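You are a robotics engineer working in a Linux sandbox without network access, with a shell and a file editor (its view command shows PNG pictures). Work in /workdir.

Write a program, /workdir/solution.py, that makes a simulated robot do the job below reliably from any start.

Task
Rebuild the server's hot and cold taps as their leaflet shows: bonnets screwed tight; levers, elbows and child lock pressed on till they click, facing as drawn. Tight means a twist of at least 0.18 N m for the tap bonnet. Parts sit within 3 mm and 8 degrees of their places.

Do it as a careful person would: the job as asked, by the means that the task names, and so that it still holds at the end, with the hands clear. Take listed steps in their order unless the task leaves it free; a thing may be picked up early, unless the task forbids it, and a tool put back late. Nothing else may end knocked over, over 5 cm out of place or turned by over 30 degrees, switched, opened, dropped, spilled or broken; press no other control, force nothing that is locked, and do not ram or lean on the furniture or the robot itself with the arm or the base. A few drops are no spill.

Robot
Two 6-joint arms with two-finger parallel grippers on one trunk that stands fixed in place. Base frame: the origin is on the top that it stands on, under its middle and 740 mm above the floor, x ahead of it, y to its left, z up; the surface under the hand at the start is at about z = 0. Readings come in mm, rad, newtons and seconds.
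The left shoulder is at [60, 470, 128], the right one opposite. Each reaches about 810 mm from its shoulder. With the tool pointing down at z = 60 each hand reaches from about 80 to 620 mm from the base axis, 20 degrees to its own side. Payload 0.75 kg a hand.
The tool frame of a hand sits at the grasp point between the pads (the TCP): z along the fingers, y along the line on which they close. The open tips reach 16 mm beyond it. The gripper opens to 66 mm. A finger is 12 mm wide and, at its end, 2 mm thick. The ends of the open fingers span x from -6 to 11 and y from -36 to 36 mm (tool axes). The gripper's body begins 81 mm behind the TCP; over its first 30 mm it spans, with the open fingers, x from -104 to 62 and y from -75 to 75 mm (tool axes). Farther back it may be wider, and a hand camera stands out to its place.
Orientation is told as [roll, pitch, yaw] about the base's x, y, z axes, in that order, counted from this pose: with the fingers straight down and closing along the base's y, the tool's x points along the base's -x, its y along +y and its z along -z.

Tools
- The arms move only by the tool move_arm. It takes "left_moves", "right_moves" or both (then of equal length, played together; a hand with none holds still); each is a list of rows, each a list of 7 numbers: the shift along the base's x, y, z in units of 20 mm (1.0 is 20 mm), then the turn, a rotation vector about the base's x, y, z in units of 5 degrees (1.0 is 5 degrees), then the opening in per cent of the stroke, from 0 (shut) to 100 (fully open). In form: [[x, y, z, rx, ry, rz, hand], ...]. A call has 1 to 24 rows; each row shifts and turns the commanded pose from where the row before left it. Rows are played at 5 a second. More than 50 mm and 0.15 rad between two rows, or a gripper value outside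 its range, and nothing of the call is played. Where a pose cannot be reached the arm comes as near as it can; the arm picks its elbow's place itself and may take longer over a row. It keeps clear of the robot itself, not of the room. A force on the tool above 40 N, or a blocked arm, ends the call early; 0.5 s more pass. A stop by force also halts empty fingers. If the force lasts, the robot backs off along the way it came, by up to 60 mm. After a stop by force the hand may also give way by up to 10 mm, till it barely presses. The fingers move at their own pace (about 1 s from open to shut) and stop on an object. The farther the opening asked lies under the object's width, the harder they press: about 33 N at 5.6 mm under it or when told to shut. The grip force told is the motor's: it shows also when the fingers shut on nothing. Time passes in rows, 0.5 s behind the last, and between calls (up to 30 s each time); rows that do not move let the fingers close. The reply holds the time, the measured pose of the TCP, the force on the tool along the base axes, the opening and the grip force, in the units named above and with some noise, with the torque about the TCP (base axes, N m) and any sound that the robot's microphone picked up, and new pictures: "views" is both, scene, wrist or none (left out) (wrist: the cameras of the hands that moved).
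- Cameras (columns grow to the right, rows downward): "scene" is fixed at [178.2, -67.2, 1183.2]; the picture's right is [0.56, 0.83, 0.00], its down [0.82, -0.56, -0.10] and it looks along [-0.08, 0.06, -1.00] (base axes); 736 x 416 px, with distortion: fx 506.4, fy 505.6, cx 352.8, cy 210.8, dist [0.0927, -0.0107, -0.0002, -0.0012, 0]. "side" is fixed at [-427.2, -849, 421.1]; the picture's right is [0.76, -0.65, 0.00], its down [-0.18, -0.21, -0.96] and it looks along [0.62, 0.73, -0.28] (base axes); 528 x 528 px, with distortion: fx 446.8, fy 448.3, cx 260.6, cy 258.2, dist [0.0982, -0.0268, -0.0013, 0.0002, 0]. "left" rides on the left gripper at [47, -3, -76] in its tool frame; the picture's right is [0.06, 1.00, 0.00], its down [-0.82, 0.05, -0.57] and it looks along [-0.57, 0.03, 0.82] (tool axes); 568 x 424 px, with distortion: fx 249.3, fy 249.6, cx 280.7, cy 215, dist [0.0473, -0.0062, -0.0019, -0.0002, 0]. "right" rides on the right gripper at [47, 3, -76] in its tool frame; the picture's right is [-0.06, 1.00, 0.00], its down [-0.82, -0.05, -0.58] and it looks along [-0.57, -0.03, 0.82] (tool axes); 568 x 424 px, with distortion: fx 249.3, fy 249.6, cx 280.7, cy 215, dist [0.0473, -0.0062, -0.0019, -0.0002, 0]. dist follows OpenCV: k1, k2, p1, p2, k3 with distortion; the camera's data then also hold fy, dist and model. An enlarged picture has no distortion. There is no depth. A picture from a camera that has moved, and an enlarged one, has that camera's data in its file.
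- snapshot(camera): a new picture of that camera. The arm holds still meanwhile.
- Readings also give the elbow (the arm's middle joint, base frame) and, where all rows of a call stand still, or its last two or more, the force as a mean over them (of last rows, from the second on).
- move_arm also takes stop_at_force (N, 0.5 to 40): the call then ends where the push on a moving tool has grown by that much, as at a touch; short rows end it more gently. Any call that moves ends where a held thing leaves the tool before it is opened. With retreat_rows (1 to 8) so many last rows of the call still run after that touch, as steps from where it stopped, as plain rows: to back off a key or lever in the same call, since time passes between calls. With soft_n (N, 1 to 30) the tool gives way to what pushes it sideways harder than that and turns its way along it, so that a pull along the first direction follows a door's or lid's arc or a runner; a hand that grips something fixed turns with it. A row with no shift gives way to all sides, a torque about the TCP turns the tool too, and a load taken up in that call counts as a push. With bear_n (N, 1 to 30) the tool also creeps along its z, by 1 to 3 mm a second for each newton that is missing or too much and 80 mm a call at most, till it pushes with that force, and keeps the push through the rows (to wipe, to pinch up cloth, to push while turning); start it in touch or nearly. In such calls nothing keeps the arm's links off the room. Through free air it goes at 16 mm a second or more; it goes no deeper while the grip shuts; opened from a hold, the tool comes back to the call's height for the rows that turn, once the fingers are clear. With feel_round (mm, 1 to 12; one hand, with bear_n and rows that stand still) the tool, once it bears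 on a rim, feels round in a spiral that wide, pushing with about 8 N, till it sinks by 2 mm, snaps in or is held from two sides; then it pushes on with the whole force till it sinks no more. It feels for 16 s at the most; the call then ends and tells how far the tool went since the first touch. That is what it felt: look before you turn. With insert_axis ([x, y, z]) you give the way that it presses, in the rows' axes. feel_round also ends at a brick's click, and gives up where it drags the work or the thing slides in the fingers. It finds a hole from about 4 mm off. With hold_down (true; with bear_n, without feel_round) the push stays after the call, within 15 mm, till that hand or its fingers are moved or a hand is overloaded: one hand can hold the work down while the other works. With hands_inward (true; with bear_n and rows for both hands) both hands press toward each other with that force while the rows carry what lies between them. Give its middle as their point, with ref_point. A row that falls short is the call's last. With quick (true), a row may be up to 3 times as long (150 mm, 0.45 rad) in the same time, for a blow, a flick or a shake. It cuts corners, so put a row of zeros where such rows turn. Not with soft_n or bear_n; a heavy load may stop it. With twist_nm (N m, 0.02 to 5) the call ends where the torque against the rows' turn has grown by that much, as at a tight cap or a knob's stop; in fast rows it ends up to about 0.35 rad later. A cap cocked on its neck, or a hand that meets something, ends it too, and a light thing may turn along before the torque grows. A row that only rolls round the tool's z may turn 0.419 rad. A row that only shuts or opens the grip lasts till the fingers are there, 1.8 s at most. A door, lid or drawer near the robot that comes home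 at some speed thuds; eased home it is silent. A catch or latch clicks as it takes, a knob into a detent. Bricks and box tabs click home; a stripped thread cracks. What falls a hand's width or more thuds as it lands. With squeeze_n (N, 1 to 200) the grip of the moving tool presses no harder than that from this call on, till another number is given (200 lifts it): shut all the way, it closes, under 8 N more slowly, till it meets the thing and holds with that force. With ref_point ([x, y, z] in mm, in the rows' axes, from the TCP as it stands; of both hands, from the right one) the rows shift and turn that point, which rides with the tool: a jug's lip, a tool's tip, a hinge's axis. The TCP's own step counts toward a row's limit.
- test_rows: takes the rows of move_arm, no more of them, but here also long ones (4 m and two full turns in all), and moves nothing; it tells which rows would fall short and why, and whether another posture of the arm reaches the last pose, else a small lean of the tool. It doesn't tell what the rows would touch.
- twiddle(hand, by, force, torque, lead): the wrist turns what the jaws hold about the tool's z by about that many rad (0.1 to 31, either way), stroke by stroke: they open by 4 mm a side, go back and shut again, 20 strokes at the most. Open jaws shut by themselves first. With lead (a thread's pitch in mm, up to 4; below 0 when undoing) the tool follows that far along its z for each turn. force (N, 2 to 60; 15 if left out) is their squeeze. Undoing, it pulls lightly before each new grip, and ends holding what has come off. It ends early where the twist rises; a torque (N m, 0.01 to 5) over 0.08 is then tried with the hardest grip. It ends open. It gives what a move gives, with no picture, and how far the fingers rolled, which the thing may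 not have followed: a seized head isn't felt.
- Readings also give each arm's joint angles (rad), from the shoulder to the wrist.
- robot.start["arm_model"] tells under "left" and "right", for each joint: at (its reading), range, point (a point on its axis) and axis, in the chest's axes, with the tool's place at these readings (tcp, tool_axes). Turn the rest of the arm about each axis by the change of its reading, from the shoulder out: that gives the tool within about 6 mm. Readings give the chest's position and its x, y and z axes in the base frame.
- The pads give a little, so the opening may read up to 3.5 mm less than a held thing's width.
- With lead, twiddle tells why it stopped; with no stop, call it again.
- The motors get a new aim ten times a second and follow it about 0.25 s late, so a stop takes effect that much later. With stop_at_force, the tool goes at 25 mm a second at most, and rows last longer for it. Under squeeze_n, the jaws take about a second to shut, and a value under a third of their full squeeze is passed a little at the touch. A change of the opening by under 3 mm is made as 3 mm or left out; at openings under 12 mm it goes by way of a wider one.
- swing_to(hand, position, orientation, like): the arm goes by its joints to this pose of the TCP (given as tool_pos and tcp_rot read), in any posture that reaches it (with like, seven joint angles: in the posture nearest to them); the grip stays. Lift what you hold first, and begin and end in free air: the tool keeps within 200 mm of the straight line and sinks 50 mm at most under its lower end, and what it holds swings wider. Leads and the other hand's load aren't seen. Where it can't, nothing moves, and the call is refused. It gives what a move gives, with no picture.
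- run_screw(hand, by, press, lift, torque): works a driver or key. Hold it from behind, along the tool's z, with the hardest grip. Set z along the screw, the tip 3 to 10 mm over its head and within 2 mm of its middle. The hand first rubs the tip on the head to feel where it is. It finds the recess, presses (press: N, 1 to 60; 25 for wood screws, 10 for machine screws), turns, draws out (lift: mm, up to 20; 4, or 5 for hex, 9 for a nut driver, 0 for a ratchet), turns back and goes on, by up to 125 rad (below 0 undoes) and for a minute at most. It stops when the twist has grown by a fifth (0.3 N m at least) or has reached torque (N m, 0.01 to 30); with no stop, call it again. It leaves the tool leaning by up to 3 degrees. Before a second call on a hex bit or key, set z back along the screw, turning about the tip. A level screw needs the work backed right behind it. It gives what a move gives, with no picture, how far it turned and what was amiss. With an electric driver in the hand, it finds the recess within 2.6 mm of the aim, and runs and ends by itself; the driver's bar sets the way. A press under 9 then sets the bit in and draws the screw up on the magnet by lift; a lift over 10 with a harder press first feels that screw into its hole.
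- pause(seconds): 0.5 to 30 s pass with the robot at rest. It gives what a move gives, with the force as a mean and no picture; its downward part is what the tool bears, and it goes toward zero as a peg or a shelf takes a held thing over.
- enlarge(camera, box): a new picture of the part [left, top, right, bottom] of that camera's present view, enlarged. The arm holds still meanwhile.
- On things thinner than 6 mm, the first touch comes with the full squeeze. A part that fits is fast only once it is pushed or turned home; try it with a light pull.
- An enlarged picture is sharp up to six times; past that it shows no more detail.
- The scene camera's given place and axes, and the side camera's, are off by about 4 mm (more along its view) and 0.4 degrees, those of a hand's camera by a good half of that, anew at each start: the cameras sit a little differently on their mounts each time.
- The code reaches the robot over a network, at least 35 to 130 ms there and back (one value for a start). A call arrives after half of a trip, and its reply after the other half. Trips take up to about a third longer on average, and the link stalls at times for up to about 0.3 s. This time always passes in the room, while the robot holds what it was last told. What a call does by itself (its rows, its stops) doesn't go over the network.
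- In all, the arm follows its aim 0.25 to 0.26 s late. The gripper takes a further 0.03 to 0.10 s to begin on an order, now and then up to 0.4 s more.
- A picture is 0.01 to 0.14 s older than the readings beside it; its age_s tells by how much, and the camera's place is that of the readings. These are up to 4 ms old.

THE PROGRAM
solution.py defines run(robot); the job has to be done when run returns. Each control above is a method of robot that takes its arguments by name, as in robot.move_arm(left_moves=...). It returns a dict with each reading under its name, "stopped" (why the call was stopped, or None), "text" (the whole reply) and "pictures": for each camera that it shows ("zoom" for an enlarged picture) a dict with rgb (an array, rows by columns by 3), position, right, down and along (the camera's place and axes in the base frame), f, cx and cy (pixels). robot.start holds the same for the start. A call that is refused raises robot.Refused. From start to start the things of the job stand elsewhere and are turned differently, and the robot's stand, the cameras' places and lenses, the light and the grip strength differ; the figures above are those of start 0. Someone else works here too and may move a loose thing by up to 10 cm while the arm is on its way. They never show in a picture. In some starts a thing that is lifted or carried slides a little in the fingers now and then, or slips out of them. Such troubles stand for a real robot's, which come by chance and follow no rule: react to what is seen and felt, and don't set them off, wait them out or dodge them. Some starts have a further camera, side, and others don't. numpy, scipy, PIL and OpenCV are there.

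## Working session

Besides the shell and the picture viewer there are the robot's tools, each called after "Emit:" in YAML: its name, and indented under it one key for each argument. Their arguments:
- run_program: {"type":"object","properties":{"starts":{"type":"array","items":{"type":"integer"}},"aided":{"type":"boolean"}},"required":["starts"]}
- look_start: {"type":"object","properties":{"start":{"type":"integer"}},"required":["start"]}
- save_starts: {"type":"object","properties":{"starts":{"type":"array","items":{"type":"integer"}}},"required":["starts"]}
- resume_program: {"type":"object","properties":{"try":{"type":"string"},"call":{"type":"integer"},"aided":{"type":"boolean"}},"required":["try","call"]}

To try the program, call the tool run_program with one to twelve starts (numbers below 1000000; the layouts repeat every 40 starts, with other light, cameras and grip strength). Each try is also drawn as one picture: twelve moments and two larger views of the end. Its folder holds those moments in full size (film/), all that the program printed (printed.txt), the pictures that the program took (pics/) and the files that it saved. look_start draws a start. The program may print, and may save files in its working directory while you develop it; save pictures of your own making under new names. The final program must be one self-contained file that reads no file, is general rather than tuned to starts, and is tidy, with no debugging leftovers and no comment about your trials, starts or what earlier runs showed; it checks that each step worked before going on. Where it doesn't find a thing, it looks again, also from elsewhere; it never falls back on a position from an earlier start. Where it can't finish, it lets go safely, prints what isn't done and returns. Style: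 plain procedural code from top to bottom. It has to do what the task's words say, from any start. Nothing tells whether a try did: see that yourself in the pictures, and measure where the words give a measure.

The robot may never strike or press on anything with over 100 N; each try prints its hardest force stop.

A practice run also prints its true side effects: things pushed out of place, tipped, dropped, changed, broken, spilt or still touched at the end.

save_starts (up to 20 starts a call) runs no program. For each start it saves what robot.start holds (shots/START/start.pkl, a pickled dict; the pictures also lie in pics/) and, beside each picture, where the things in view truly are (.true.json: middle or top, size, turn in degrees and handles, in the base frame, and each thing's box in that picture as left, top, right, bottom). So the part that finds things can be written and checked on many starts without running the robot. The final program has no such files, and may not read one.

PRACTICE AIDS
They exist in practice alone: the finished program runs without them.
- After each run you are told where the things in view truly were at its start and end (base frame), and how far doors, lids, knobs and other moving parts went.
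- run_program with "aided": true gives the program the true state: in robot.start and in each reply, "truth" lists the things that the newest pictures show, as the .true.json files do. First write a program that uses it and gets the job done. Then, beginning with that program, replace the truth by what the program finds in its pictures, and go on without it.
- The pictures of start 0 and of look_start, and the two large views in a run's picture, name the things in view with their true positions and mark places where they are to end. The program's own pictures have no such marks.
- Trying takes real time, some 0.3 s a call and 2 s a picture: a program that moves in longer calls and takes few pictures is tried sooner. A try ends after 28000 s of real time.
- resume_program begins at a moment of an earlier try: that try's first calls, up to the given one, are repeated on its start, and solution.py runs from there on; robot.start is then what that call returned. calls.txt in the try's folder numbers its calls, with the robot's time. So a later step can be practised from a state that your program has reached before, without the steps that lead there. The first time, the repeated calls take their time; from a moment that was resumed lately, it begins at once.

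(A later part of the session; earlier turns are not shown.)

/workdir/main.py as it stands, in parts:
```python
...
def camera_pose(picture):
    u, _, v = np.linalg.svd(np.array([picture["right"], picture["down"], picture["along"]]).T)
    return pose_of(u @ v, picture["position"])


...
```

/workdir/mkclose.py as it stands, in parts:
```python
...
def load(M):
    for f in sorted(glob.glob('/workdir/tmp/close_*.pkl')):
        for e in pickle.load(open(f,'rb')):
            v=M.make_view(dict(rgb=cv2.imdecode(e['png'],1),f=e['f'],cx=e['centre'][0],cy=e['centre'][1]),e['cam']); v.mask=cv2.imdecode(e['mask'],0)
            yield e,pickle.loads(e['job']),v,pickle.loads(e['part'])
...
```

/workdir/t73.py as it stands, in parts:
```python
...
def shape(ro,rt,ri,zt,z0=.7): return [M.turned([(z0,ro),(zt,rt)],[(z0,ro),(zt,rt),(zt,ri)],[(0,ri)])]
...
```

Emit:
run_program:
  starts: [2013,2014,2015,2016,2017,2018,2019,2020,2021,2022,2023,2024]

```text
start 2013: the program ran to its end; ended at 1487 s after 957 calls; force stops 1, the hardest at 40 N; side effects: none; picture: runs/077_start2013/film.png
truly, at the start (base frame, mm): valve cup middle [298.0, 333.0, 10.0], turned -26.0 degrees; valve stem middle [414.0, 180.0, 26.0], turned -5.0 degrees; valve spring middle [241.0, 2.0, 8.0], turned -177.0 degrees; sealing ring middle [331.0, 229.0, 21.0], turned -104.0 degrees; valve cup middle [211.0, -472.0, 10.0], turned 89.0 degrees; valve stem middle [420.0, -52.0, 26.0], turned -5.0 degrees; valve spring middle [229.0, -424.0, 8.0], turned -140.0 degrees; sealing ring middle [442.0, -359.0, 21.0], turned -97.0 degrees; tap bonnet middle [87.0, 169.0, 12.0], turned -26.0 degrees; red tap lever middle [145.0, -124.0, 13.0], turned -5.0 degrees; inlet elbow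 middle [168.0, -2.0, 8.0], turned 164.0 degrees; tap bonnet middle [450.0, -143.0, 12.0], turned 94.0 degrees; blue tap lever middle [475.0, 88.0, 10.0], turned -6.0 degrees; inlet elbow middle [110.0, -238.0, 8.0], turned -169.0 degrees; child lock button middle [202.0, -55.0, 7.0], turned -3.0 degrees; tap parts block middle [320.0, 183.0, 10.0], turned -104.0 degrees
truly, at the end (base frame, mm): valve cup middle [291.0, -12.0, 60.0], turned -67.0 degrees; valve stem middle [291.0, -12.0, 82.0], turned -19.0 degrees; valve spring middle [292.0, -13.0, 81.0], turned 175.0 degrees; sealing ring middle [292.0, -12.0, 69.0], turned -96.0 degrees; valve cup middle [292.0, -108.0, 60.0], turned 148.0 degrees; valve stem middle [292.0, -108.0, 82.0], turned 11.0 degrees; valve spring middle [291.0, -108.0, 81.0], turned -84.0 degrees; sealing ring middle [291.0, -109.0, 69.0], turned -61.0 degrees; tap bonnet middle [292.0, -12.0, 83.0], turned -12.0 degrees; red tap lever middle [272.0, -13.0, 108.0], turned -87.0 degrees; inlet elbow middle [364.0, -108.0, 78.0], turned -90.0 degrees; tap bonnet middle [292.0, -108.0, 83.0], turned 104.0 degrees; blue tap lever middle [271.0, -108.0, 104.0], turned -90.0 degrees; inlet elbow middle [364.0, -12.0, 78.0], turned -90.0 degrees; child lock button middle [292.0, -12.0, 121.0], turned 50.0 degrees; tap parts block middle [448.0, -312.0, 10.0], turned -97.0 degrees
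Both taps are rebuilt.

start 2014: the program ran to its end; ended at 1414 s after 904 calls; force stops 0; side effects: none; picture: runs/077_start2014/film.png
truly, at the start (base frame, mm): valve cup middle [353.0, -36.0, 10.0], turned 18.0 degrees; valve stem middle [65.0, 104.0, 26.0], turned 37.0 degrees; valve spring middle [-19.0, 135.0, 8.0], turned 91.0 degrees; sealing ring middle [356.0, 270.0, 21.0], turned -103.0 degrees; valve cup middle [311.0, -158.0, 10.0], turned -179.0 degrees; valve stem middle [269.0, 7.0, 30.0], turned -29.0 degrees; valve spring middle [362.0, -197.0, 8.0], turned -167.0 degrees; sealing ring middle [297.0, -325.0, 21.0], turned -89.0 degrees; tap bonnet middle [201.0, 352.0, 12.0], turned 24.0 degrees; red tap lever middle [194.0, -171.0, 13.0], turned -144.0 degrees; inlet elbow middle [115.0, 72.0, 8.0], turned -134.0 degrees; tap bonnet middle [34.0, -206.0, 12.0], turned -102.0 degrees; blue tap lever middle [145.0, 144.0, 10.0], turned -175.0 degrees; inlet elbow middle [388.0, -330.0, 8.0], turned -122.0 degrees; child lock button middle [79.0, -314.0, 7.0], turned 88.0 degrees; tap parts block middle [296.0, -277.0, 10.0], turned -89.0 degrees
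truly, at the end (base frame, mm): valve cup middle [242.0, 38.0, 60.0], turned 100.0 degrees; valve stem middle [242.0, 38.0, 82.0], turned 71.0 degrees; valve spring middle [242.0, 38.0, 81.0], turned 62.0 degrees; sealing ring middle [242.0, 38.0, 69.0], turned -130.0 degrees; valve cup middle [242.0, -58.0, 60.0], turned 126.0 degrees; valve stem middle [242.0, -58.0, 82.0], turned 31.0 degrees; valve spring middle [242.0, -59.0, 81.0], turned -132.0 degrees; sealing ring middle [241.0, -58.0, 69.0], turned -41.0 degrees; tap bonnet middle [242.0, 38.0, 83.0], turned 3.0 degrees; red tap lever middle [222.0, 38.0, 108.0], turned -90.0 degrees; inlet elbow middle [314.0, 38.0, 78.0], turned -90.0 degrees; tap bonnet middle [242.0, -58.0, 83.0], turned 168.0 degrees; blue tap lever middle [221.0, -58.0, 104.0], turned -90.0 degrees; inlet elbow middle [314.0, -58.0, 78.0], turned -89.0 degrees; child lock button middle [242.0, 38.0, 121.0], turned 103.0 degrees; tap parts block middle [296.0, -277.0, 10.0], turned -89.0 degrees
Both taps are rebuilt.

start 2015: the program ran to its end; ended at 1493 s after 906 calls; force stops 0; side effects: none; picture: runs/077_start2015/film.png
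truly, at the start (base frame, mm): valve cup middle [368.0, -69.0, 10.0], turned 155.0 degrees; valve stem middle [204.0, 156.0, 26.0], turned -168.0 degrees; valve spring middle [242.0, 288.0, 8.0], turned -27.0 degrees; sealing ring middle [316.0, 249.0, 21.0], turned -81.0 degrees; valve cup middle [9.0, -191.0, 10.0], turned -59.0 degrees; valve stem middle [118.0, 156.0, 26.0], turned 16.0 degrees; valve spring middle [398.0, 35.0, 8.0], turned -74.0 degrees; sealing ring middle [235.0, -343.0, 21.0], turned -82.0 degrees; tap bonnet middle [182.0, 305.0, 12.0], turned -120.0 degrees; red tap lever middle [26.0, -306.0, 13.0], turned -29.0 degrees; inlet elbow middle [141.0, 223.0, 8.0], turned -3.0 degrees; tap bonnet middle [118.0, -38.0, 12.0], turned -26.0 degrees; blue tap lever middle [437.0, 258.0, 10.0], turned 142.0 degrees; inlet elbow middle [118.0, -119.0, 8.0], turned 52.0 degrees; child lock button middle [127.0, 61.0, 7.0], turned -69.0 degrees; tap parts block middle [324.0, 201.0, 10.0], turned -81.0 degrees
truly, at the end (base frame, mm): valve cup middle [242.0, -57.0, 60.0], turned -164.0 degrees; valve stem middle [242.0, 38.0, 82.0], turned -166.0 degrees; sealing ring middle [242.0, 38.0, 69.0], turned -101.0 degrees; valve cup middle [242.0, 38.0, 60.0], turned -81.0 degrees; valve stem middle [242.0, -57.0, 82.0], turned 16.0 degrees; valve spring middle [241.0, 37.0, 81.0], turned -86.0 degrees; sealing ring middle [242.0, -59.0, 69.0], turned -35.0 degrees; tap bonnet middle [242.0, 38.0, 83.0], turned -135.0 degrees; red tap lever middle [222.0, 37.0, 108.0], turned -88.0 degrees; inlet elbow middle [314.0, 38.0, 78.0], turned -90.0 degrees; tap bonnet middle [242.0, -58.0, 83.0], turned -71.0 degrees; blue tap lever middle [221.0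, -58.0, 104.0], turned -91.0 degrees; inlet elbow middle [314.0, -58.0, 78.0], turned -91.0 degrees; child lock button middle [242.0, 38.0, 121.0], turned -70.0 degrees; tap parts block middle [228.0, -296.0, 10.0], turned -82.0 degrees; tap parts block middle [324.0, 201.0, 10.0], turned -81.0 degrees
Both taps are rebuilt.

start 2016: the program ran to its end; ended at 1498 s after 940 calls; force stops 0; side effects: none; picture: runs/077_start2016/film.png
truly, at the start (base frame, mm): valve cup middle [175.0, 338.0, 10.0], turned -80.0 degrees; valve stem middle [287.0, 422.0, 26.0], turned 90.0 degrees; valve spring middle [243.0, 477.0, 8.0], turned -15.0 degrees; sealing ring middle [306.0, 363.0, 21.0], turned -93.0 degrees; valve cup middle [193.0, 238.0, 10.0], turned -145.0 degrees; valve stem middle [137.0, -17.0, 26.0], turned 4.0 degrees; valve spring middle [105.0, -132.0, 8.0], turned 50.0 degrees; sealing ring middle [325.0, -182.0, 21.0], turned -79.0 degrees; tap bonnet middle [22.0, 220.0, 12.0], turned 85.0 degrees; red tap lever middle [191.0, -141.0, 13.0], turned -168.0 degrees; inlet elbow middle [101.0, 316.0, 8.0], turned 97.0 degrees; tap bonnet middle [82.0, 32.0, 12.0], turned 1.0 degrees; blue tap lever middle [142.0, 93.0, 10.0], turned 78.0 degrees; inlet elbow middle [30.0, -79.0, 8.0], turned -9.0 degrees; child lock button middle [223.0, -250.0, 7.0], turned 84.0 degrees; tap parts block middle [304.0, 315.0, 10.0], turned -93.0 degrees
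truly, at the end (base frame, mm): valve cup middle [242.0, 43.0, 60.0], turned -92.0 degrees; valve stem middle [241.0, 138.0, 82.0], turned 46.0 degrees; sealing ring middle [242.0, 138.0, 69.0], turned -136.0 degrees; valve cup middle [242.0, 138.0, 60.0], turned -145.0 degrees; valve stem middle [242.0, 42.0, 82.0], turned 18.0 degrees; valve spring middle [243.0, 42.0, 81.0], turned 39.0 degrees; sealing ring middle [241.0, 42.0, 69.0], turned -33.0 degrees; tap bonnet middle [242.0, 42.0, 83.0], turned 74.0 degrees; red tap lever middle [222.0, 138.0, 108.0], turned -89.0 degrees; inlet elbow middle [314.0, 42.0, 78.0], turned -88.0 degrees; tap bonnet middle [242.0, 138.0, 83.0], turned -48.0 degrees; blue tap lever middle [221.0, 42.0, 104.0], turned -89.0 degrees; inlet elbow middle [314.0, 138.0, 78.0], turned -89.0 degrees; child lock button middle [242.0, 138.0, 121.0], turned 98.0 degrees; tap parts block middle [304.0, 315.0, 10.0], turned -93.0 degrees
Both taps are rebuilt.

start 2017: the program ran to its end; ended at 1563 s after 974 calls; force stops 1, the hardest at 40 N; side effects: none; picture: runs/077_start2017/film.png
truly, at the start (base frame, mm): valve cup middle [352.0, 271.0, 10.0], turned 168.0 degrees; valve stem middle [479.0, 26.0, 26.0], turned 152.0 degrees; valve spring middle [326.0, 192.0, 8.0], turned 28.0 degrees; sealing ring middle [427.0, 303.0, 21.0], turned -91.0 degrees; valve cup middle [507.0, -221.0, 10.0], turned -134.0 degrees; valve stem middle [319.0, -183.0, 26.0], turned -111.0 degrees; valve spring middle [411.0, -306.0, 8.0], turned 102.0 degrees; sealing ring middle [379.0, -234.0, 21.0], turned -104.0 degrees; tap bonnet middle [552.0, 349.0, 12.0], turned -83.0 degrees; red tap lever middle [289.0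, -248.0, 13.0], turned -116.0 degrees; inlet elbow middle [252.0, 194.0, 8.0], turned -129.0 degrees; tap bonnet middle [78.0, -133.0, 12.0], turned 58.0 degrees; blue tap lever middle [443.0, 388.0, 10.0], turned 158.0 degrees; inlet elbow middle [122.0, -25.0, 8.0], turned 35.0 degrees; child lock button middle [467.0, -237.0, 7.0], turned -93.0 degrees; tap parts block middle [391.0, -187.0, 10.0], turned -104.0 degrees
truly, at the end (base frame, mm): valve cup middle [342.0, 88.0, 60.0], turned 145.0 degrees; valve stem middle [342.0, 89.0, 82.0], turned -180.0 degrees; valve spring middle [342.0, 89.0, 81.0], turned 11.0 degrees; sealing ring middle [342.0, 88.0, 69.0], turned -105.0 degrees; valve cup middle [342.0, -8.0, 60.0], turned -92.0 degrees; valve stem middle [342.0, -8.0, 82.0], turned -97.0 degrees; valve spring middle [342.0, -8.0, 81.0], turned 113.0 degrees; sealing ring middle [341.0, -8.0, 69.0], turned -61.0 degrees; tap bonnet middle [342.0, 88.0, 83.0], turned -129.0 degrees; red tap lever middle [322.0, 87.0, 108.0], turned -89.0 degrees; inlet elbow middle [414.0, 88.0, 78.0], turned -91.0 degrees; tap bonnet middle [342.0, -8.0, 83.0], turned 28.0 degrees; blue tap lever middle [322.0, -10.0, 104.0], turned -86.0 degrees; inlet elbow middle [414.0, -8.0, 78.0], turned -90.0 degrees; child lock button middle [342.0, 88.0, 121.0], turned -63.0 degrees; tap parts block middle [427.0, 255.0, 10.0], turned -91.0 degrees
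Both taps are rebuilt.

start 2018: the program ran to its end; ended at 1576 s after 947 calls; force stops 0; side effects: none; picture: runs/077_start2018/film.png
truly, at the start (base frame, mm): valve cup middle [277.0, -58.0, 10.0], turned 155.0 degrees; valve stem middle [469.0, 483.0, 26.0], turned -145.0 degrees; valve spring middle [241.0, 324.0, 8.0], turned -47.0 degrees; sealing ring middle [372.0, 407.0, 21.0], turned -100.0 degrees; valve cup middle [518.0, -166.0, 10.0], turned 148.0 degrees; valve stem middle [281.0, -5.0, 26.0], turned -123.0 degrees; valve spring middle [214.0, -165.0, 8.0], turned 145.0 degrees; sealing ring middle [433.0, -175.0, 21.0], turned -99.0 degrees; tap bonnet middle [444.0, 382.0, 12.0], turned 25.0 degrees; red tap lever middle [347.0, -146.0, 13.0], turned 108.0 degrees; inlet elbow middle [479.0, 185.0, 8.0], turned -70.0 degrees; tap bonnet middle [328.0, -209.0, 12.0], turned 74.0 degrees; blue tap lever middle [214.0, 114.0, 10.0], turned -122.0 degrees; inlet elbow middle [336.0, -69.0, 8.0], turned 110.0 degrees; child lock button middle [138.0, 11.0, 7.0], turned 111.0 degrees; tap parts block middle [441.0, -128.0, 10.0], turned -99.0 degrees
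truly, at the end (base frame, mm): valve cup middle [342.0, 138.0, 60.0], turned -173.0 degrees; valve stem middle [342.0, 42.0, 82.0], turned 157.0 degrees; valve spring middle [341.0, 138.0, 81.0], turned -49.0 degrees; sealing ring middle [342.0, 138.0, 69.0], turned -134.0 degrees; valve cup middle [342.0, 42.0, 60.0], turned 163.0 degrees; valve stem middle [342.0, 138.0, 82.0], turned -90.0 degrees; valve spring middle [341.0, 41.0, 81.0], turned 143.0 degrees; sealing ring middle [342.0, 41.0, 69.0], turned 5.0 degrees; tap bonnet middle [342.0, 138.0, 83.0], turned -18.0 degrees; red tap lever middle [322.0, 138.0, 108.0], turned -90.0 degrees; inlet elbow middle [414.0, 41.0, 78.0], turned -93.0 degrees; tap bonnet middle [342.0, 42.0, 83.0], turned 72.0 degrees; blue tap lever middle [322.0, 43.0, 104.0], turned -92.0 degrees; inlet elbow middle [414.0, 138.0, 78.0], turned -92.0 degrees; child lock button middle [342.0, 138.0, 121.0], turned 138.0 degrees; tap parts block middle [364.0, 360.0, 10.0], turned -100.0 degrees
Both taps are rebuilt.

start 2019: the program ran to its end; ended at 1513 s after 967 calls; force stops 1, the hardest at 40 N; side effects: none; picture: runs/077_start2019/film.png
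truly, at the start (base frame, mm): valve cup middle [161.0, 174.0, 10.0], turned 112.0 degrees; valve stem middle [271.0, -91.0, 26.0], turned -98.0 degrees; valve spring middle [468.0, 134.0, 8.0], turned 1.0 degrees; sealing ring middle [436.0, 295.0, 21.0], turned -70.0 degrees; valve cup middle [237.0, -55.0, 10.0], turned -88.0 degrees; valve stem middle [439.0, -150.0, 26.0], turned -156.0 degrees; valve spring middle [478.0, -40.0, 8.0], turned -19.0 degrees; sealing ring middle [377.0, -336.0, 21.0], turned -83.0 degrees; tap bonnet middle [342.0, 176.0, 12.0], turned -95.0 degrees; red tap lever middle [253.0, 38.0, 13.0], turned -64.0 degrees; inlet elbow middle [189.0, -34.0, 8.0], turned -10.0 degrees; tap bonnet middle [566.0, -248.0, 12.0], turned 3.0 degrees; blue tap lever middle [327.0, 254.0, 10.0], turned 81.0 degrees; inlet elbow middle [281.0, -178.0, 8.0], turned 43.0 degrees; child lock button middle [147.0, -250.0, 7.0], turned -80.0 degrees; tap parts block middle [452.0, 250.0, 10.0], turned -70.0 degrees
truly, at the end (base frame, mm): valve cup middle [342.0, 38.0, 60.0], turned 119.0 degrees; valve stem middle [342.0, 38.0, 82.0], turned -100.0 degrees; valve spring middle [343.0, 38.0, 81.0], turned -13.0 degrees; sealing ring middle [342.0, 38.0, 69.0], turned -71.0 degrees; valve cup middle [342.0, -58.0, 60.0], turned -116.0 degrees; valve spring middle [341.0, -59.0, 81.0], turned -36.0 degrees; sealing ring middle [341.0, -58.0, 69.0], turned -34.0 degrees; tap bonnet middle [342.0, 38.0, 83.0], turned -124.0 degrees; red tap lever middle [322.0, 38.0, 108.0], turned -90.0 degrees; inlet elbow middle [414.0, -58.0, 78.0], turned -90.0 degrees; tap bonnet middle [342.0, -58.0, 83.0], turned 48.0 degrees; blue tap lever middle [321.0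, -59.0, 104.0], turned -88.0 degrees; inlet elbow middle [414.0, 38.0, 78.0], turned -90.0 degrees; child lock button middle [342.0, 38.0, 121.0], turned -92.0 degrees; tap parts block middle [372.0, -288.0, 10.0], turned -83.0 degrees; tap parts block middle [452.0, 249.0, 10.0], turned -71.0 degrees
Both taps are rebuilt.

start 2020: the program ran to its end; ended at 1610 s after 980 calls; force stops 1, the hardest at 40 N; side effects: none; picture: runs/077_start2020/film.png
truly, at the start (base frame, mm): valve cup middle [426.0, 117.0, 10.0], turned 79.0 degrees; valve stem middle [428.0, -77.0, 26.0], turned -177.0 degrees; valve spring middle [326.0, 371.0, 8.0], turned -18.0 degrees; sealing ring middle [357.0, 308.0, 21.0], turned -83.0 degrees; valve cup middle [160.0, 81.0, 10.0], turned -80.0 degrees; valve stem middle [155.0, 6.0, 26.0], turned -41.0 degrees; valve spring middle [253.0, -240.0, 8.0], turned -151.0 degrees; sealing ring middle [422.0, -245.0, 21.0], turned -86.0 degrees; tap bonnet middle [260.0, 279.0, 12.0], turned -154.0 degrees; red tap lever middle [335.0, -205.0, 13.0], turned 49.0 degrees; inlet elbow middle [437.0, 266.0, 8.0], turned -72.0 degrees; tap bonnet middle [284.0, -132.0, 12.0], turned 122.0 degrees; blue tap lever middle [188.0, 185.0, 10.0], turned 149.0 degrees; inlet elbow middle [92.0, -304.0, 8.0], turned -98.0 degrees; child lock button middle [163.0, -325.0, 7.0], turned -87.0 degrees; tap parts block middle [363.0, 260.0, 10.0], turned -83.0 degrees
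truly, at the end (base frame, mm): valve cup middle [292.0, -8.0, 60.0], turned 53.0 degrees; valve stem middle [291.0, -8.0, 82.0], turned -164.0 degrees; valve spring middle [292.0, 88.0, 81.0], turned -64.0 degrees; sealing ring middle [292.0, 88.0, 69.0], turned -84.0 degrees; valve cup middle [292.0, 88.0, 60.0], turned -68.0 degrees; valve stem middle [292.0, 88.0, 82.0], turned -23.0 degrees; valve spring middle [291.0, -9.0, 81.0], turned -144.0 degrees; sealing ring middle [292.0, -8.0, 69.0], turned -43.0 degrees; tap bonnet middle [292.0, 88.0, 83.0], turned 37.0 degrees; red tap lever middle [272.0, 88.0, 108.0], turned -89.0 degrees; inlet elbow middle [364.0, -8.0, 78.0], turned -88.0 degrees; tap bonnet middle [292.0, -8.0, 83.0], turned 120.0 degrees; blue tap lever middle [272.0, -8.0, 104.0], turned -91.0 degrees; inlet elbow middle [364.0, 88.0, 78.0], turned -89.0 degrees; child lock button middle [292.0, 88.0, 121.0], turned 138.0 degrees; tap parts block middle [363.0, 260.0, 10.0], turned -83.0 degrees
Both taps are rebuilt.

start 2021: the program ran to its end; ended at 1515 s after 994 calls; force stops 0; side effects: none; picture: runs/077_start2021/film.png
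truly, at the start (base frame, mm): valve cup middle [389.0, 228.0, 10.0], turned 2.0 degrees; valve stem middle [101.0, 41.0, 26.0], turned 169.0 degrees; valve spring middle [77.0, 263.0, 8.0], turned -114.0 degrees; sealing ring middle [279.0, 311.0, 21.0], turned -90.0 degrees; valve cup middle [257.0, -374.0, 10.0], turned -143.0 degrees; valve stem middle [296.0, -256.0, 34.0], turned -143.0 degrees; valve spring middle [198.0, -320.0, 8.0], turned -13.0 degrees; sealing ring middle [326.0, -309.0, 21.0], turned -80.0 degrees; tap bonnet middle [232.0, 142.0, 12.0], turned 95.0 degrees; red tap lever middle [134.0, -91.0, 13.0], turned 128.0 degrees; inlet elbow middle [147.0, 104.0, 8.0], turned -63.0 degrees; tap bonnet middle [191.0, -188.0, 12.0], turned 69.0 degrees; blue tap lever middle [174.0, 260.0, 10.0], turned 65.0 degrees; inlet elbow middle [-14.0, -141.0, 8.0], turned -144.0 degrees; child lock button middle [58.0, -238.0, 7.0], turned 175.0 degrees; tap leaflet middle [529.0, -61.0, 133.0], turned -84.0 degrees
truly, at the end (base frame, mm): valve cup middle [242.0, 38.0, 60.0], turned -36.0 degrees; valve stem middle [242.0, 38.0, 82.0], turned -132.0 degrees; valve spring middle [241.0, 39.0, 81.0], turned -93.0 degrees; sealing ring middle [243.0, 38.0, 69.0], turned -117.0 degrees; valve cup middle [242.0, -58.0, 60.0], turned -111.0 degrees; valve stem middle [242.0, -58.0, 82.0], turned -134.0 degrees; valve spring middle [242.0, -59.0, 81.0], turned 15.0 degrees; sealing ring middle [241.0, -58.0, 69.0], turned -32.0 degrees; tap bonnet middle [242.0, 38.0, 83.0], turned 40.0 degrees; red tap lever middle [222.0, 39.0, 108.0], turned -92.0 degrees; inlet elbow middle [314.0, 38.0, 78.0], turned -90.0 degrees; tap bonnet middle [242.0,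 -58.0, 83.0], turned 75.0 degrees; blue tap lever middle [222.0, -57.0, 104.0], turned -92.0 degrees; inlet elbow middle [314.0, -58.0, 78.0], turned -89.0 degrees; child lock button middle [242.0, 38.0, 121.0], turned 155.0 degrees; tap parts block middle [279.0, 263.0, 10.0], turned -90.0 degrees
Both taps are rebuilt.

start 2022: the program ran to its end; ended at 1666 s after 1057 calls; force stops 0; side effects: none; picture: runs/077_start2022/film.png
truly, at the start (base frame, mm): valve cup middle [258.0, -81.0, 10.0], turned -3.0 degrees; valve stem middle [193.0, 243.0, 26.0], turned -176.0 degrees; valve spring middle [405.0, 96.0, 6.0], turned 85.0 degrees; sealing ring middle [320.0, 421.0, 21.0], turned -108.0 degrees; valve cup middle [217.0, -256.0, 10.0], turned -31.0 degrees; valve stem middle [56.0, -201.0, 26.0], turned -148.0 degrees; valve spring middle [232.0, -168.0, 8.0], turned 68.0 degrees; sealing ring middle [329.0, -174.0, 21.0], turned -97.0 degrees; tap bonnet middle [410.0, 366.0, 12.0], turned 177.0 degrees; red tap lever middle [237.0, -313.0, 13.0], turned -63.0 degrees; inlet elbow middle [456.0, 425.0, 8.0], turned 21.0 degrees; tap bonnet middle [476.0, -114.0, 12.0], turned -147.0 degrees; blue tap lever middle [180.0, 300.0, 10.0], turned 98.0 degrees; inlet elbow middle [161.0, -119.0, 8.0], turned -94.0 degrees; child lock button middle [144.0, 25.0, 7.0], turned -17.0 degrees; tap parts block middle [335.0, -126.0, 10.0], turned -97.0 degrees
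truly, at the end (base frame, mm): valve cup middle [292.0, 138.0, 60.0], turned 49.0 degrees; valve stem middle [292.0, 139.0, 82.0], turned -169.0 degrees; valve spring middle [291.0, 139.0, 81.0], turned 112.0 degrees; sealing ring middle [292.0, 138.0, 69.0], turned -135.0 degrees; valve cup middle [292.0, 42.0, 60.0], turned -29.0 degrees; valve stem middle [291.0, 42.0, 82.0], turned -174.0 degrees; valve spring middle [292.0, 43.0, 81.0], turned 71.0 degrees; sealing ring middle [293.0, 42.0, 69.0], turned -35.0 degrees; tap bonnet middle [292.0, 138.0, 83.0], turned 36.0 degrees; red tap lever middle [272.0, 138.0, 108.0], turned -90.0 degrees; inlet elbow middle [364.0, 138.0, 78.0], turned -89.0 degrees; tap bonnet middle [292.0, 42.0, 83.0], turned -136.0 degrees; blue tap lever middle [272.0, 42.0, 104.0], turned -90.0 degrees; inlet elbow middle [364.0, 42.0, 78.0], turned -89.0 degrees; child lock button middle [292.0, 138.0, 121.0], turned -2.0 degrees; tap parts block middle [305.0, 375.0, 10.0], turned -108.0 degrees
Both taps are rebuilt.

start 2023: the program ran to its end; ended at 1544 s after 957 calls; force stops 0; side effects: none; picture: runs/077_start2023/film.png
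truly, at the start (base frame, mm): valve cup middle [384.0, 266.0, 10.0], turned -131.0 degrees; valve stem middle [275.0, -39.0, 30.0], turned 97.0 degrees; valve spring middle [143.0, 157.0, 8.0], turned -159.0 degrees; sealing ring middle [303.0, 339.0, 21.0], turned -85.0 degrees; valve cup middle [144.0, -344.0, 10.0], turned 57.0 degrees; valve stem middle [157.0, 119.0, 26.0], turned -68.0 degrees; valve spring middle [142.0, -247.0, 8.0], turned 130.0 degrees; sealing ring middle [245.0, -263.0, 21.0], turned -74.0 degrees; tap bonnet middle [362.0, 432.0, 12.0], turned 143.0 degrees; red tap lever middle [90.0, 144.0, 13.0], turned -160.0 degrees; inlet elbow middle [278.0, 472.0, 8.0], turned -164.0 degrees; tap bonnet middle [87.0, 8.0, 12.0], turned 102.0 degrees; blue tap lever middle [223.0, 236.0, 10.0], turned -146.0 degrees; inlet elbow middle [369.0, -329.0, 8.0], turned -11.0 degrees; child lock button middle [171.0, -27.0, 7.0], turned 31.0 degrees; tap parts block middle [307.0, 292.0, 10.0], turned -85.0 degrees
truly, at the end (base frame, mm): valve cup middle [242.0, 88.0, 60.0], turned -170.0 degrees; valve stem middle [242.0, -8.0, 82.0], turned 153.0 degrees; valve spring middle [242.0, 89.0, 81.0], turned -142.0 degrees; sealing ring middle [242.0, 88.0, 69.0], turned -113.0 degrees; valve cup middle [242.0, -9.0, 60.0], turned 69.0 degrees; valve stem middle [242.0, 88.0, 82.0], turned -47.0 degrees; valve spring middle [242.0, -8.0, 81.0], turned 131.0 degrees; sealing ring middle [242.0, -8.0, 69.0], turned -38.0 degrees; tap bonnet middle [242.0, -8.0, 83.0], turned 10.0 degrees; red tap lever middle [221.0, 88.0, 108.0], turned -90.0 degrees; inlet elbow middle [314.0, 88.0, 78.0], turned -91.0 degrees; tap bonnet middle [242.0, 88.0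, 83.0], turned 18.0 degrees; blue tap lever middle [221.0, -8.0, 104.0], turned -90.0 degrees; inlet elbow middle [314.0, -8.0, 78.0], turned -90.0 degrees; child lock button middle [242.0, 88.0, 121.0], turned 60.0 degrees; tap parts block middle [307.0, 291.0, 10.0], turned -85.0 degrees
Both taps are rebuilt.

start 2024: the program ran to its end; ended at 1698 s after 971 calls; force stops 1, the hardest at 40 N; side effects: none; picture: runs/077_start2024/film.png
truly, at the start (base frame, mm): valve cup middle [471.0, 220.0, 10.0], turned 2.0 degrees; valve stem middle [482.0, -2.0, 26.0], turned -110.0 degrees; valve spring middle [483.0, 66.0, 8.0], turned -105.0 degrees; sealing ring middle [327.0, 294.0, 21.0], turned -60.0 degrees; valve cup middle [241.0, -168.0, 10.0], turned -123.0 degrees; valve stem middle [356.0, -339.0, 26.0], turned -160.0 degrees; valve spring middle [346.0, -228.0, 8.0], turned 31.0 degrees; sealing ring middle [495.0, -187.0, 21.0], turned -99.0 degrees; tap bonnet middle [185.0, 5.0, 12.0], turned 57.0 degrees; red tap lever middle [505.0, -312.0, 13.0], turned 35.0 degrees; inlet elbow middle [369.0, 119.0, 10.0], turned 34.0 degrees; tap bonnet middle [338.0, -277.0, 12.0], turned -25.0 degrees; blue tap lever middle [208.0, 190.0, 10.0], turned 146.0 degrees; inlet elbow middle [154.0, -118.0, 8.0], turned 154.0 degrees; child lock button middle [446.0, -250.0, 7.0], turned -152.0 degrees; tap parts block middle [351.0, 252.0, 10.0], turned -60.0 degrees
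truly, at the end (base frame, mm): valve cup middle [342.0, 38.0, 60.0], turned -37.0 degrees; valve stem middle [342.0, 38.0, 82.0], turned -102.0 degrees; valve spring middle [341.0, 38.0, 81.0], turned -122.0 degrees; sealing ring middle [342.0, 38.0, 69.0], turned -75.0 degrees; valve cup middle [342.0, -58.0, 60.0], turned -126.0 degrees; valve stem middle [342.0, -58.0, 82.0], turned -133.0 degrees; valve spring middle [342.0, -59.0, 81.0], turned 42.0 degrees; sealing ring middle [342.0, -57.0, 69.0], turned -124.0 degrees; tap bonnet middle [342.0, 38.0, 83.0], turned 71.0 degrees; red tap lever middle [322.0, 39.0, 108.0], turned -93.0 degrees; inlet elbow middle [414.0, -58.0, 78.0], turned -91.0 degrees; tap bonnet middle [342.0, -58.0, 83.0], turned 6.0 degrees; blue tap lever middle [321.0, -58.0, 104.0], turned -91.0 degrees; inlet elbow middle [414.0, 38.0, 78.0], turned -92.0 degrees; child lock button middle [342.0, 38.0, 121.0], turned -123.0 degrees; tap parts block middle [350.0, 252.0, 10.0], turned -61.0 degrees
Both taps are rebuilt.
```

```bash
cd /workdir && ls runs/077_start2015 | head; head -c 1500 runs/077_start2015/calls.txt; echo; cat t118.py; ls runs/077_start2015/pics | wc -l; ls runs/077_start2015/pics | sed -n 1,10p
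```

```text
calls.txt
film
film.png
pics
printed.txt
solution.py
1 1.0 s swing_to
2 5.2 s move_arm
3 6.0 s swing_to
4 10.2 s move_arm
5 10.3 s snapshot
6 12.9 s swing_to
7 18.2 s move_arm
8 18.3 s snapshot
9 19.4 s swing_to
10 21.7 s move_arm
11 21.7 s enlarge
12 22.9 s swing_to
13 25.9 s move_arm
14 26.0 s enlarge
15 27.1 s swing_to
16 29.9 s move_arm
17 30.0 s enlarge
18 31.2 s swing_to
19 36.6 s move_arm
20 37.4 s swing_to
21 42.5 s move_arm
22 42.5 s snapshot
23 43.8 s swing_to
24 46.3 s move_arm
25 46.3 s enlarge
26 47.5 s swing_to
27 50.5 s move_arm
28 50.6 s enlarge
29 51.9 s swing_to
30 54.7 s move_arm
31 54.8 s enlarge
32 56.1 s swing_to
33 61.4 s move_arm
34 61.4 s snapshot
35 62.3 s enlarge
36 62.9 s enlarge
37 63.6 s enlarge
38 66.7 s enlarge
39 69.7 s enlarge
40 71.5 s enlarge
41 75.0 s enlarge
42 80.2 s enlarge
43 83.7 s enlarge
44 86.1 s enlarge
45 89.3 s enlarge
46 90.3 s enlarge
47 92.8 s swing_to
48 98.3 s move_arm
49 99.1 s move_arm
50 99.1 s enlarge
51 101.3 s swing_to
52 103.1 s move_arm
53 103.3 s enlarge
54 105.2 s move_arm
55 105.2 s enlarge
56 106.5 s move_arm
57 107.3 s move_arm
58 108.0 s move_arm
59 109.3 s move_arm
60 110.9 s move_arm
61 112.5 s move_arm
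62 112.5 s enlarge
63 113.4 s swing_to
64 117.1 s move_arm
65 117.2 s enlarge
66 118.5 s move_arm
67 118.5 s enlarge
68 119.5 s move_arm
69 124.1 s move_arm
70 124.9 s move_arm
71 126.1 s move_arm
72 127.7 s move_arm
73 128.6 s swing_to
74 130.7 s move_arm
75 130.8 s enlarge
76 132.1 s swing_to
77 134.4 s move_arm
78 134.5 s enlarge
79 136.4 s swing_to
80 139.2
import sys,glob,cv2,numpy as np
run,a,b,step=sys.argv[1],int(sys.argv[2]),int(sys.argv[3]),int(sys.argv[4])
fs=sorted(glob.glob('runs/%s/pics/*.png'%run))[a:b:step]; tiles=[]
for f in fs:
    im=cv2.resize(cv2.imread(f),(280,210)); cv2.putText(im,f.split('/')[-1][:-4],(2,14),0,0.5,(0,255,255),1); tiles.append(im)
while len(tiles)%5: tiles.append(0*tiles[0])
cv2.imwrite('tmp/a.png',np.vstack([np.hstack(tiles[i:i+5]) for i in range(0,len(tiles),5)]))
374
000_left.json
000_left.png
000_right.json
000_right.png
000_scene.json
000_scene.png
000_side.json
000_side.png
007_scene.json
007_scene.png
```

```bash
cd /workdir && for s in 2015 2016 2019; do echo $s; grep -n "twiddle" runs/077_start$s/calls.txt | cut -c1-200; done; cat an.py | head -60
```

```text
2015
2016
2019
"""dev: anomalies of a batch"""
import sys,glob,re
for d in sorted(glob.glob('runs/%s*'%sys.argv[1]),key=lambda d:int(d.split('start')[1])):
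    L=open(d+'/out.txt').read().split('\n'); out=[]; step=''; n={}
    for l in L:
        l=re.sub(r'\.0([\],])',r'\1',l.strip().replace(', ',',')); t=l.split(None,1)[-1] if l else ''
        t=re.sub(' +',' ',t).replace('<move_arm> {} ','')
        m=re.search(r'STEP (.*) cpu',t)
        if m: step=m.group(1)
        bad=re.search(r'FAILED|NOT HELD|False|stopped|PUT BACK|thud|crack|REFUSED|failed|reach|Error|ABORT|HOOK|logerr|missing \[\'',t) and 'play' not in t
        m=re.search(r'INSPECT (.*?) -?1 True q(\S+).* tilt(\d+) turn(-?\d+)',t)
        if m and (int(m.group(3))>7 or float(m.group(2))<.55 or (abs(int(m.group(4)))>3 and re.search('lever|elbow',m.group(1)))): bad=1
        m=re.search(r'held q(\S+) w\S+ d \[(.*?)\] \[(.*?)\]',t)
        if m and (float(m.group(1))<.5 or max(abs(float(x)) for x in m.group(2).split(','))>2.5 or max(abs(float(x)) for x in m.group(3).split(','))>4): bad=1
        if 'SEARCHED [' in t: bad=1
        if 'snap' in t: bad=0
        if bad:
            k=(step,re.sub(r'[-\d.]+','',t)[:25]); n[k]=n.get(k,0)+1
            if n[k]<=2: out.append('  '+step[:6]+' '+re.sub(r'us q\S+ \S+ ','',t).replace('out of reach,approached as far as the arm can','OOR')[:int(sys.argv[2]) if len(sys.argv)>2 else 140])
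    print(d[5:],L[-2].strip()); print('\n'.join(out))
```

```bash
cd /workdir && cat runs/077_start2015/pics/$(ls runs/077_start2015/pics | grep json | sed -n 60p); echo; cat > t119.py <<'E'
import sys,glob,json,cv2,numpy as np
# pictures that look at a tap from near, between two calls
def tiles(run,taps,a,b):
    out=[]
    for f in sorted(glob.glob('runs/%s/pics/*.json'%run)):
        n=int(f.split('/')[-1].split('_')[0])
        if not a<=n<=b or 'true' in f: continue
        c=json.load(open(f))
        if 'position' not in c: continue
        p=np.array(c['position']); al=np.array(c['along']); r=np.array(c['right']); d=np.array(c['down'])
        im=None
        for k,t in enumerate(taps):
            v=np.array([t[0],t[1],80.])-p; z=v@al
            if z<20 or z>260: continue
            f_=c.get('f',c.get('fx')); u=c['cx']+f_*(v@r)/z; w=c['cy']+f_*(v@d)/z
            if im is None: im=cv2.imread(f[:-5]+'.png')
            h,wd=im.shape[:2]
            if 0.25*wd<u<0.75*wd and 0.2*h<w<0.8*h:
                t_=cv2.resize(im,(200,200)); cv2.putText(t_,'%d tap%d'%(n,k),(2,14),0,0.5,(0,255,255),1); out.append(t_)
    return out
run=sys.argv[1]; x=float(sys.argv[2]); y=float(sys.argv[3])
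T=tiles(run,[(x,y),(x,y-96)],int(sys.argv[4]),int(sys.argv[5]))
print(len(T))
while len(T)%7: T.append(0*T[0])
cv2.imwrite(sys.argv[6],np.vstack([np.hstack(T[i:i+7]) for i in range(0,len(T),7)]))
E
./py t119.py 077_start2015 242 38 200 560 tmp/a.png; ./py t119.py 077_start2016 242 138 200 580 tmp/b.png; ./py t119.py 077_start2019 342 38 200 580 tmp/c.png
```

```text
{"position": [221.6, 77.3, 216.7], "right": [0.836, 0.548, 0.0299], "down": [0.4432, -0.7062, 0.5521], "along": [0.3237, -0.4483, -0.8332], "f": 463.4, "cx": 323.1, "cy": 378.7, "age_s": 0.022}
37
38
38
```

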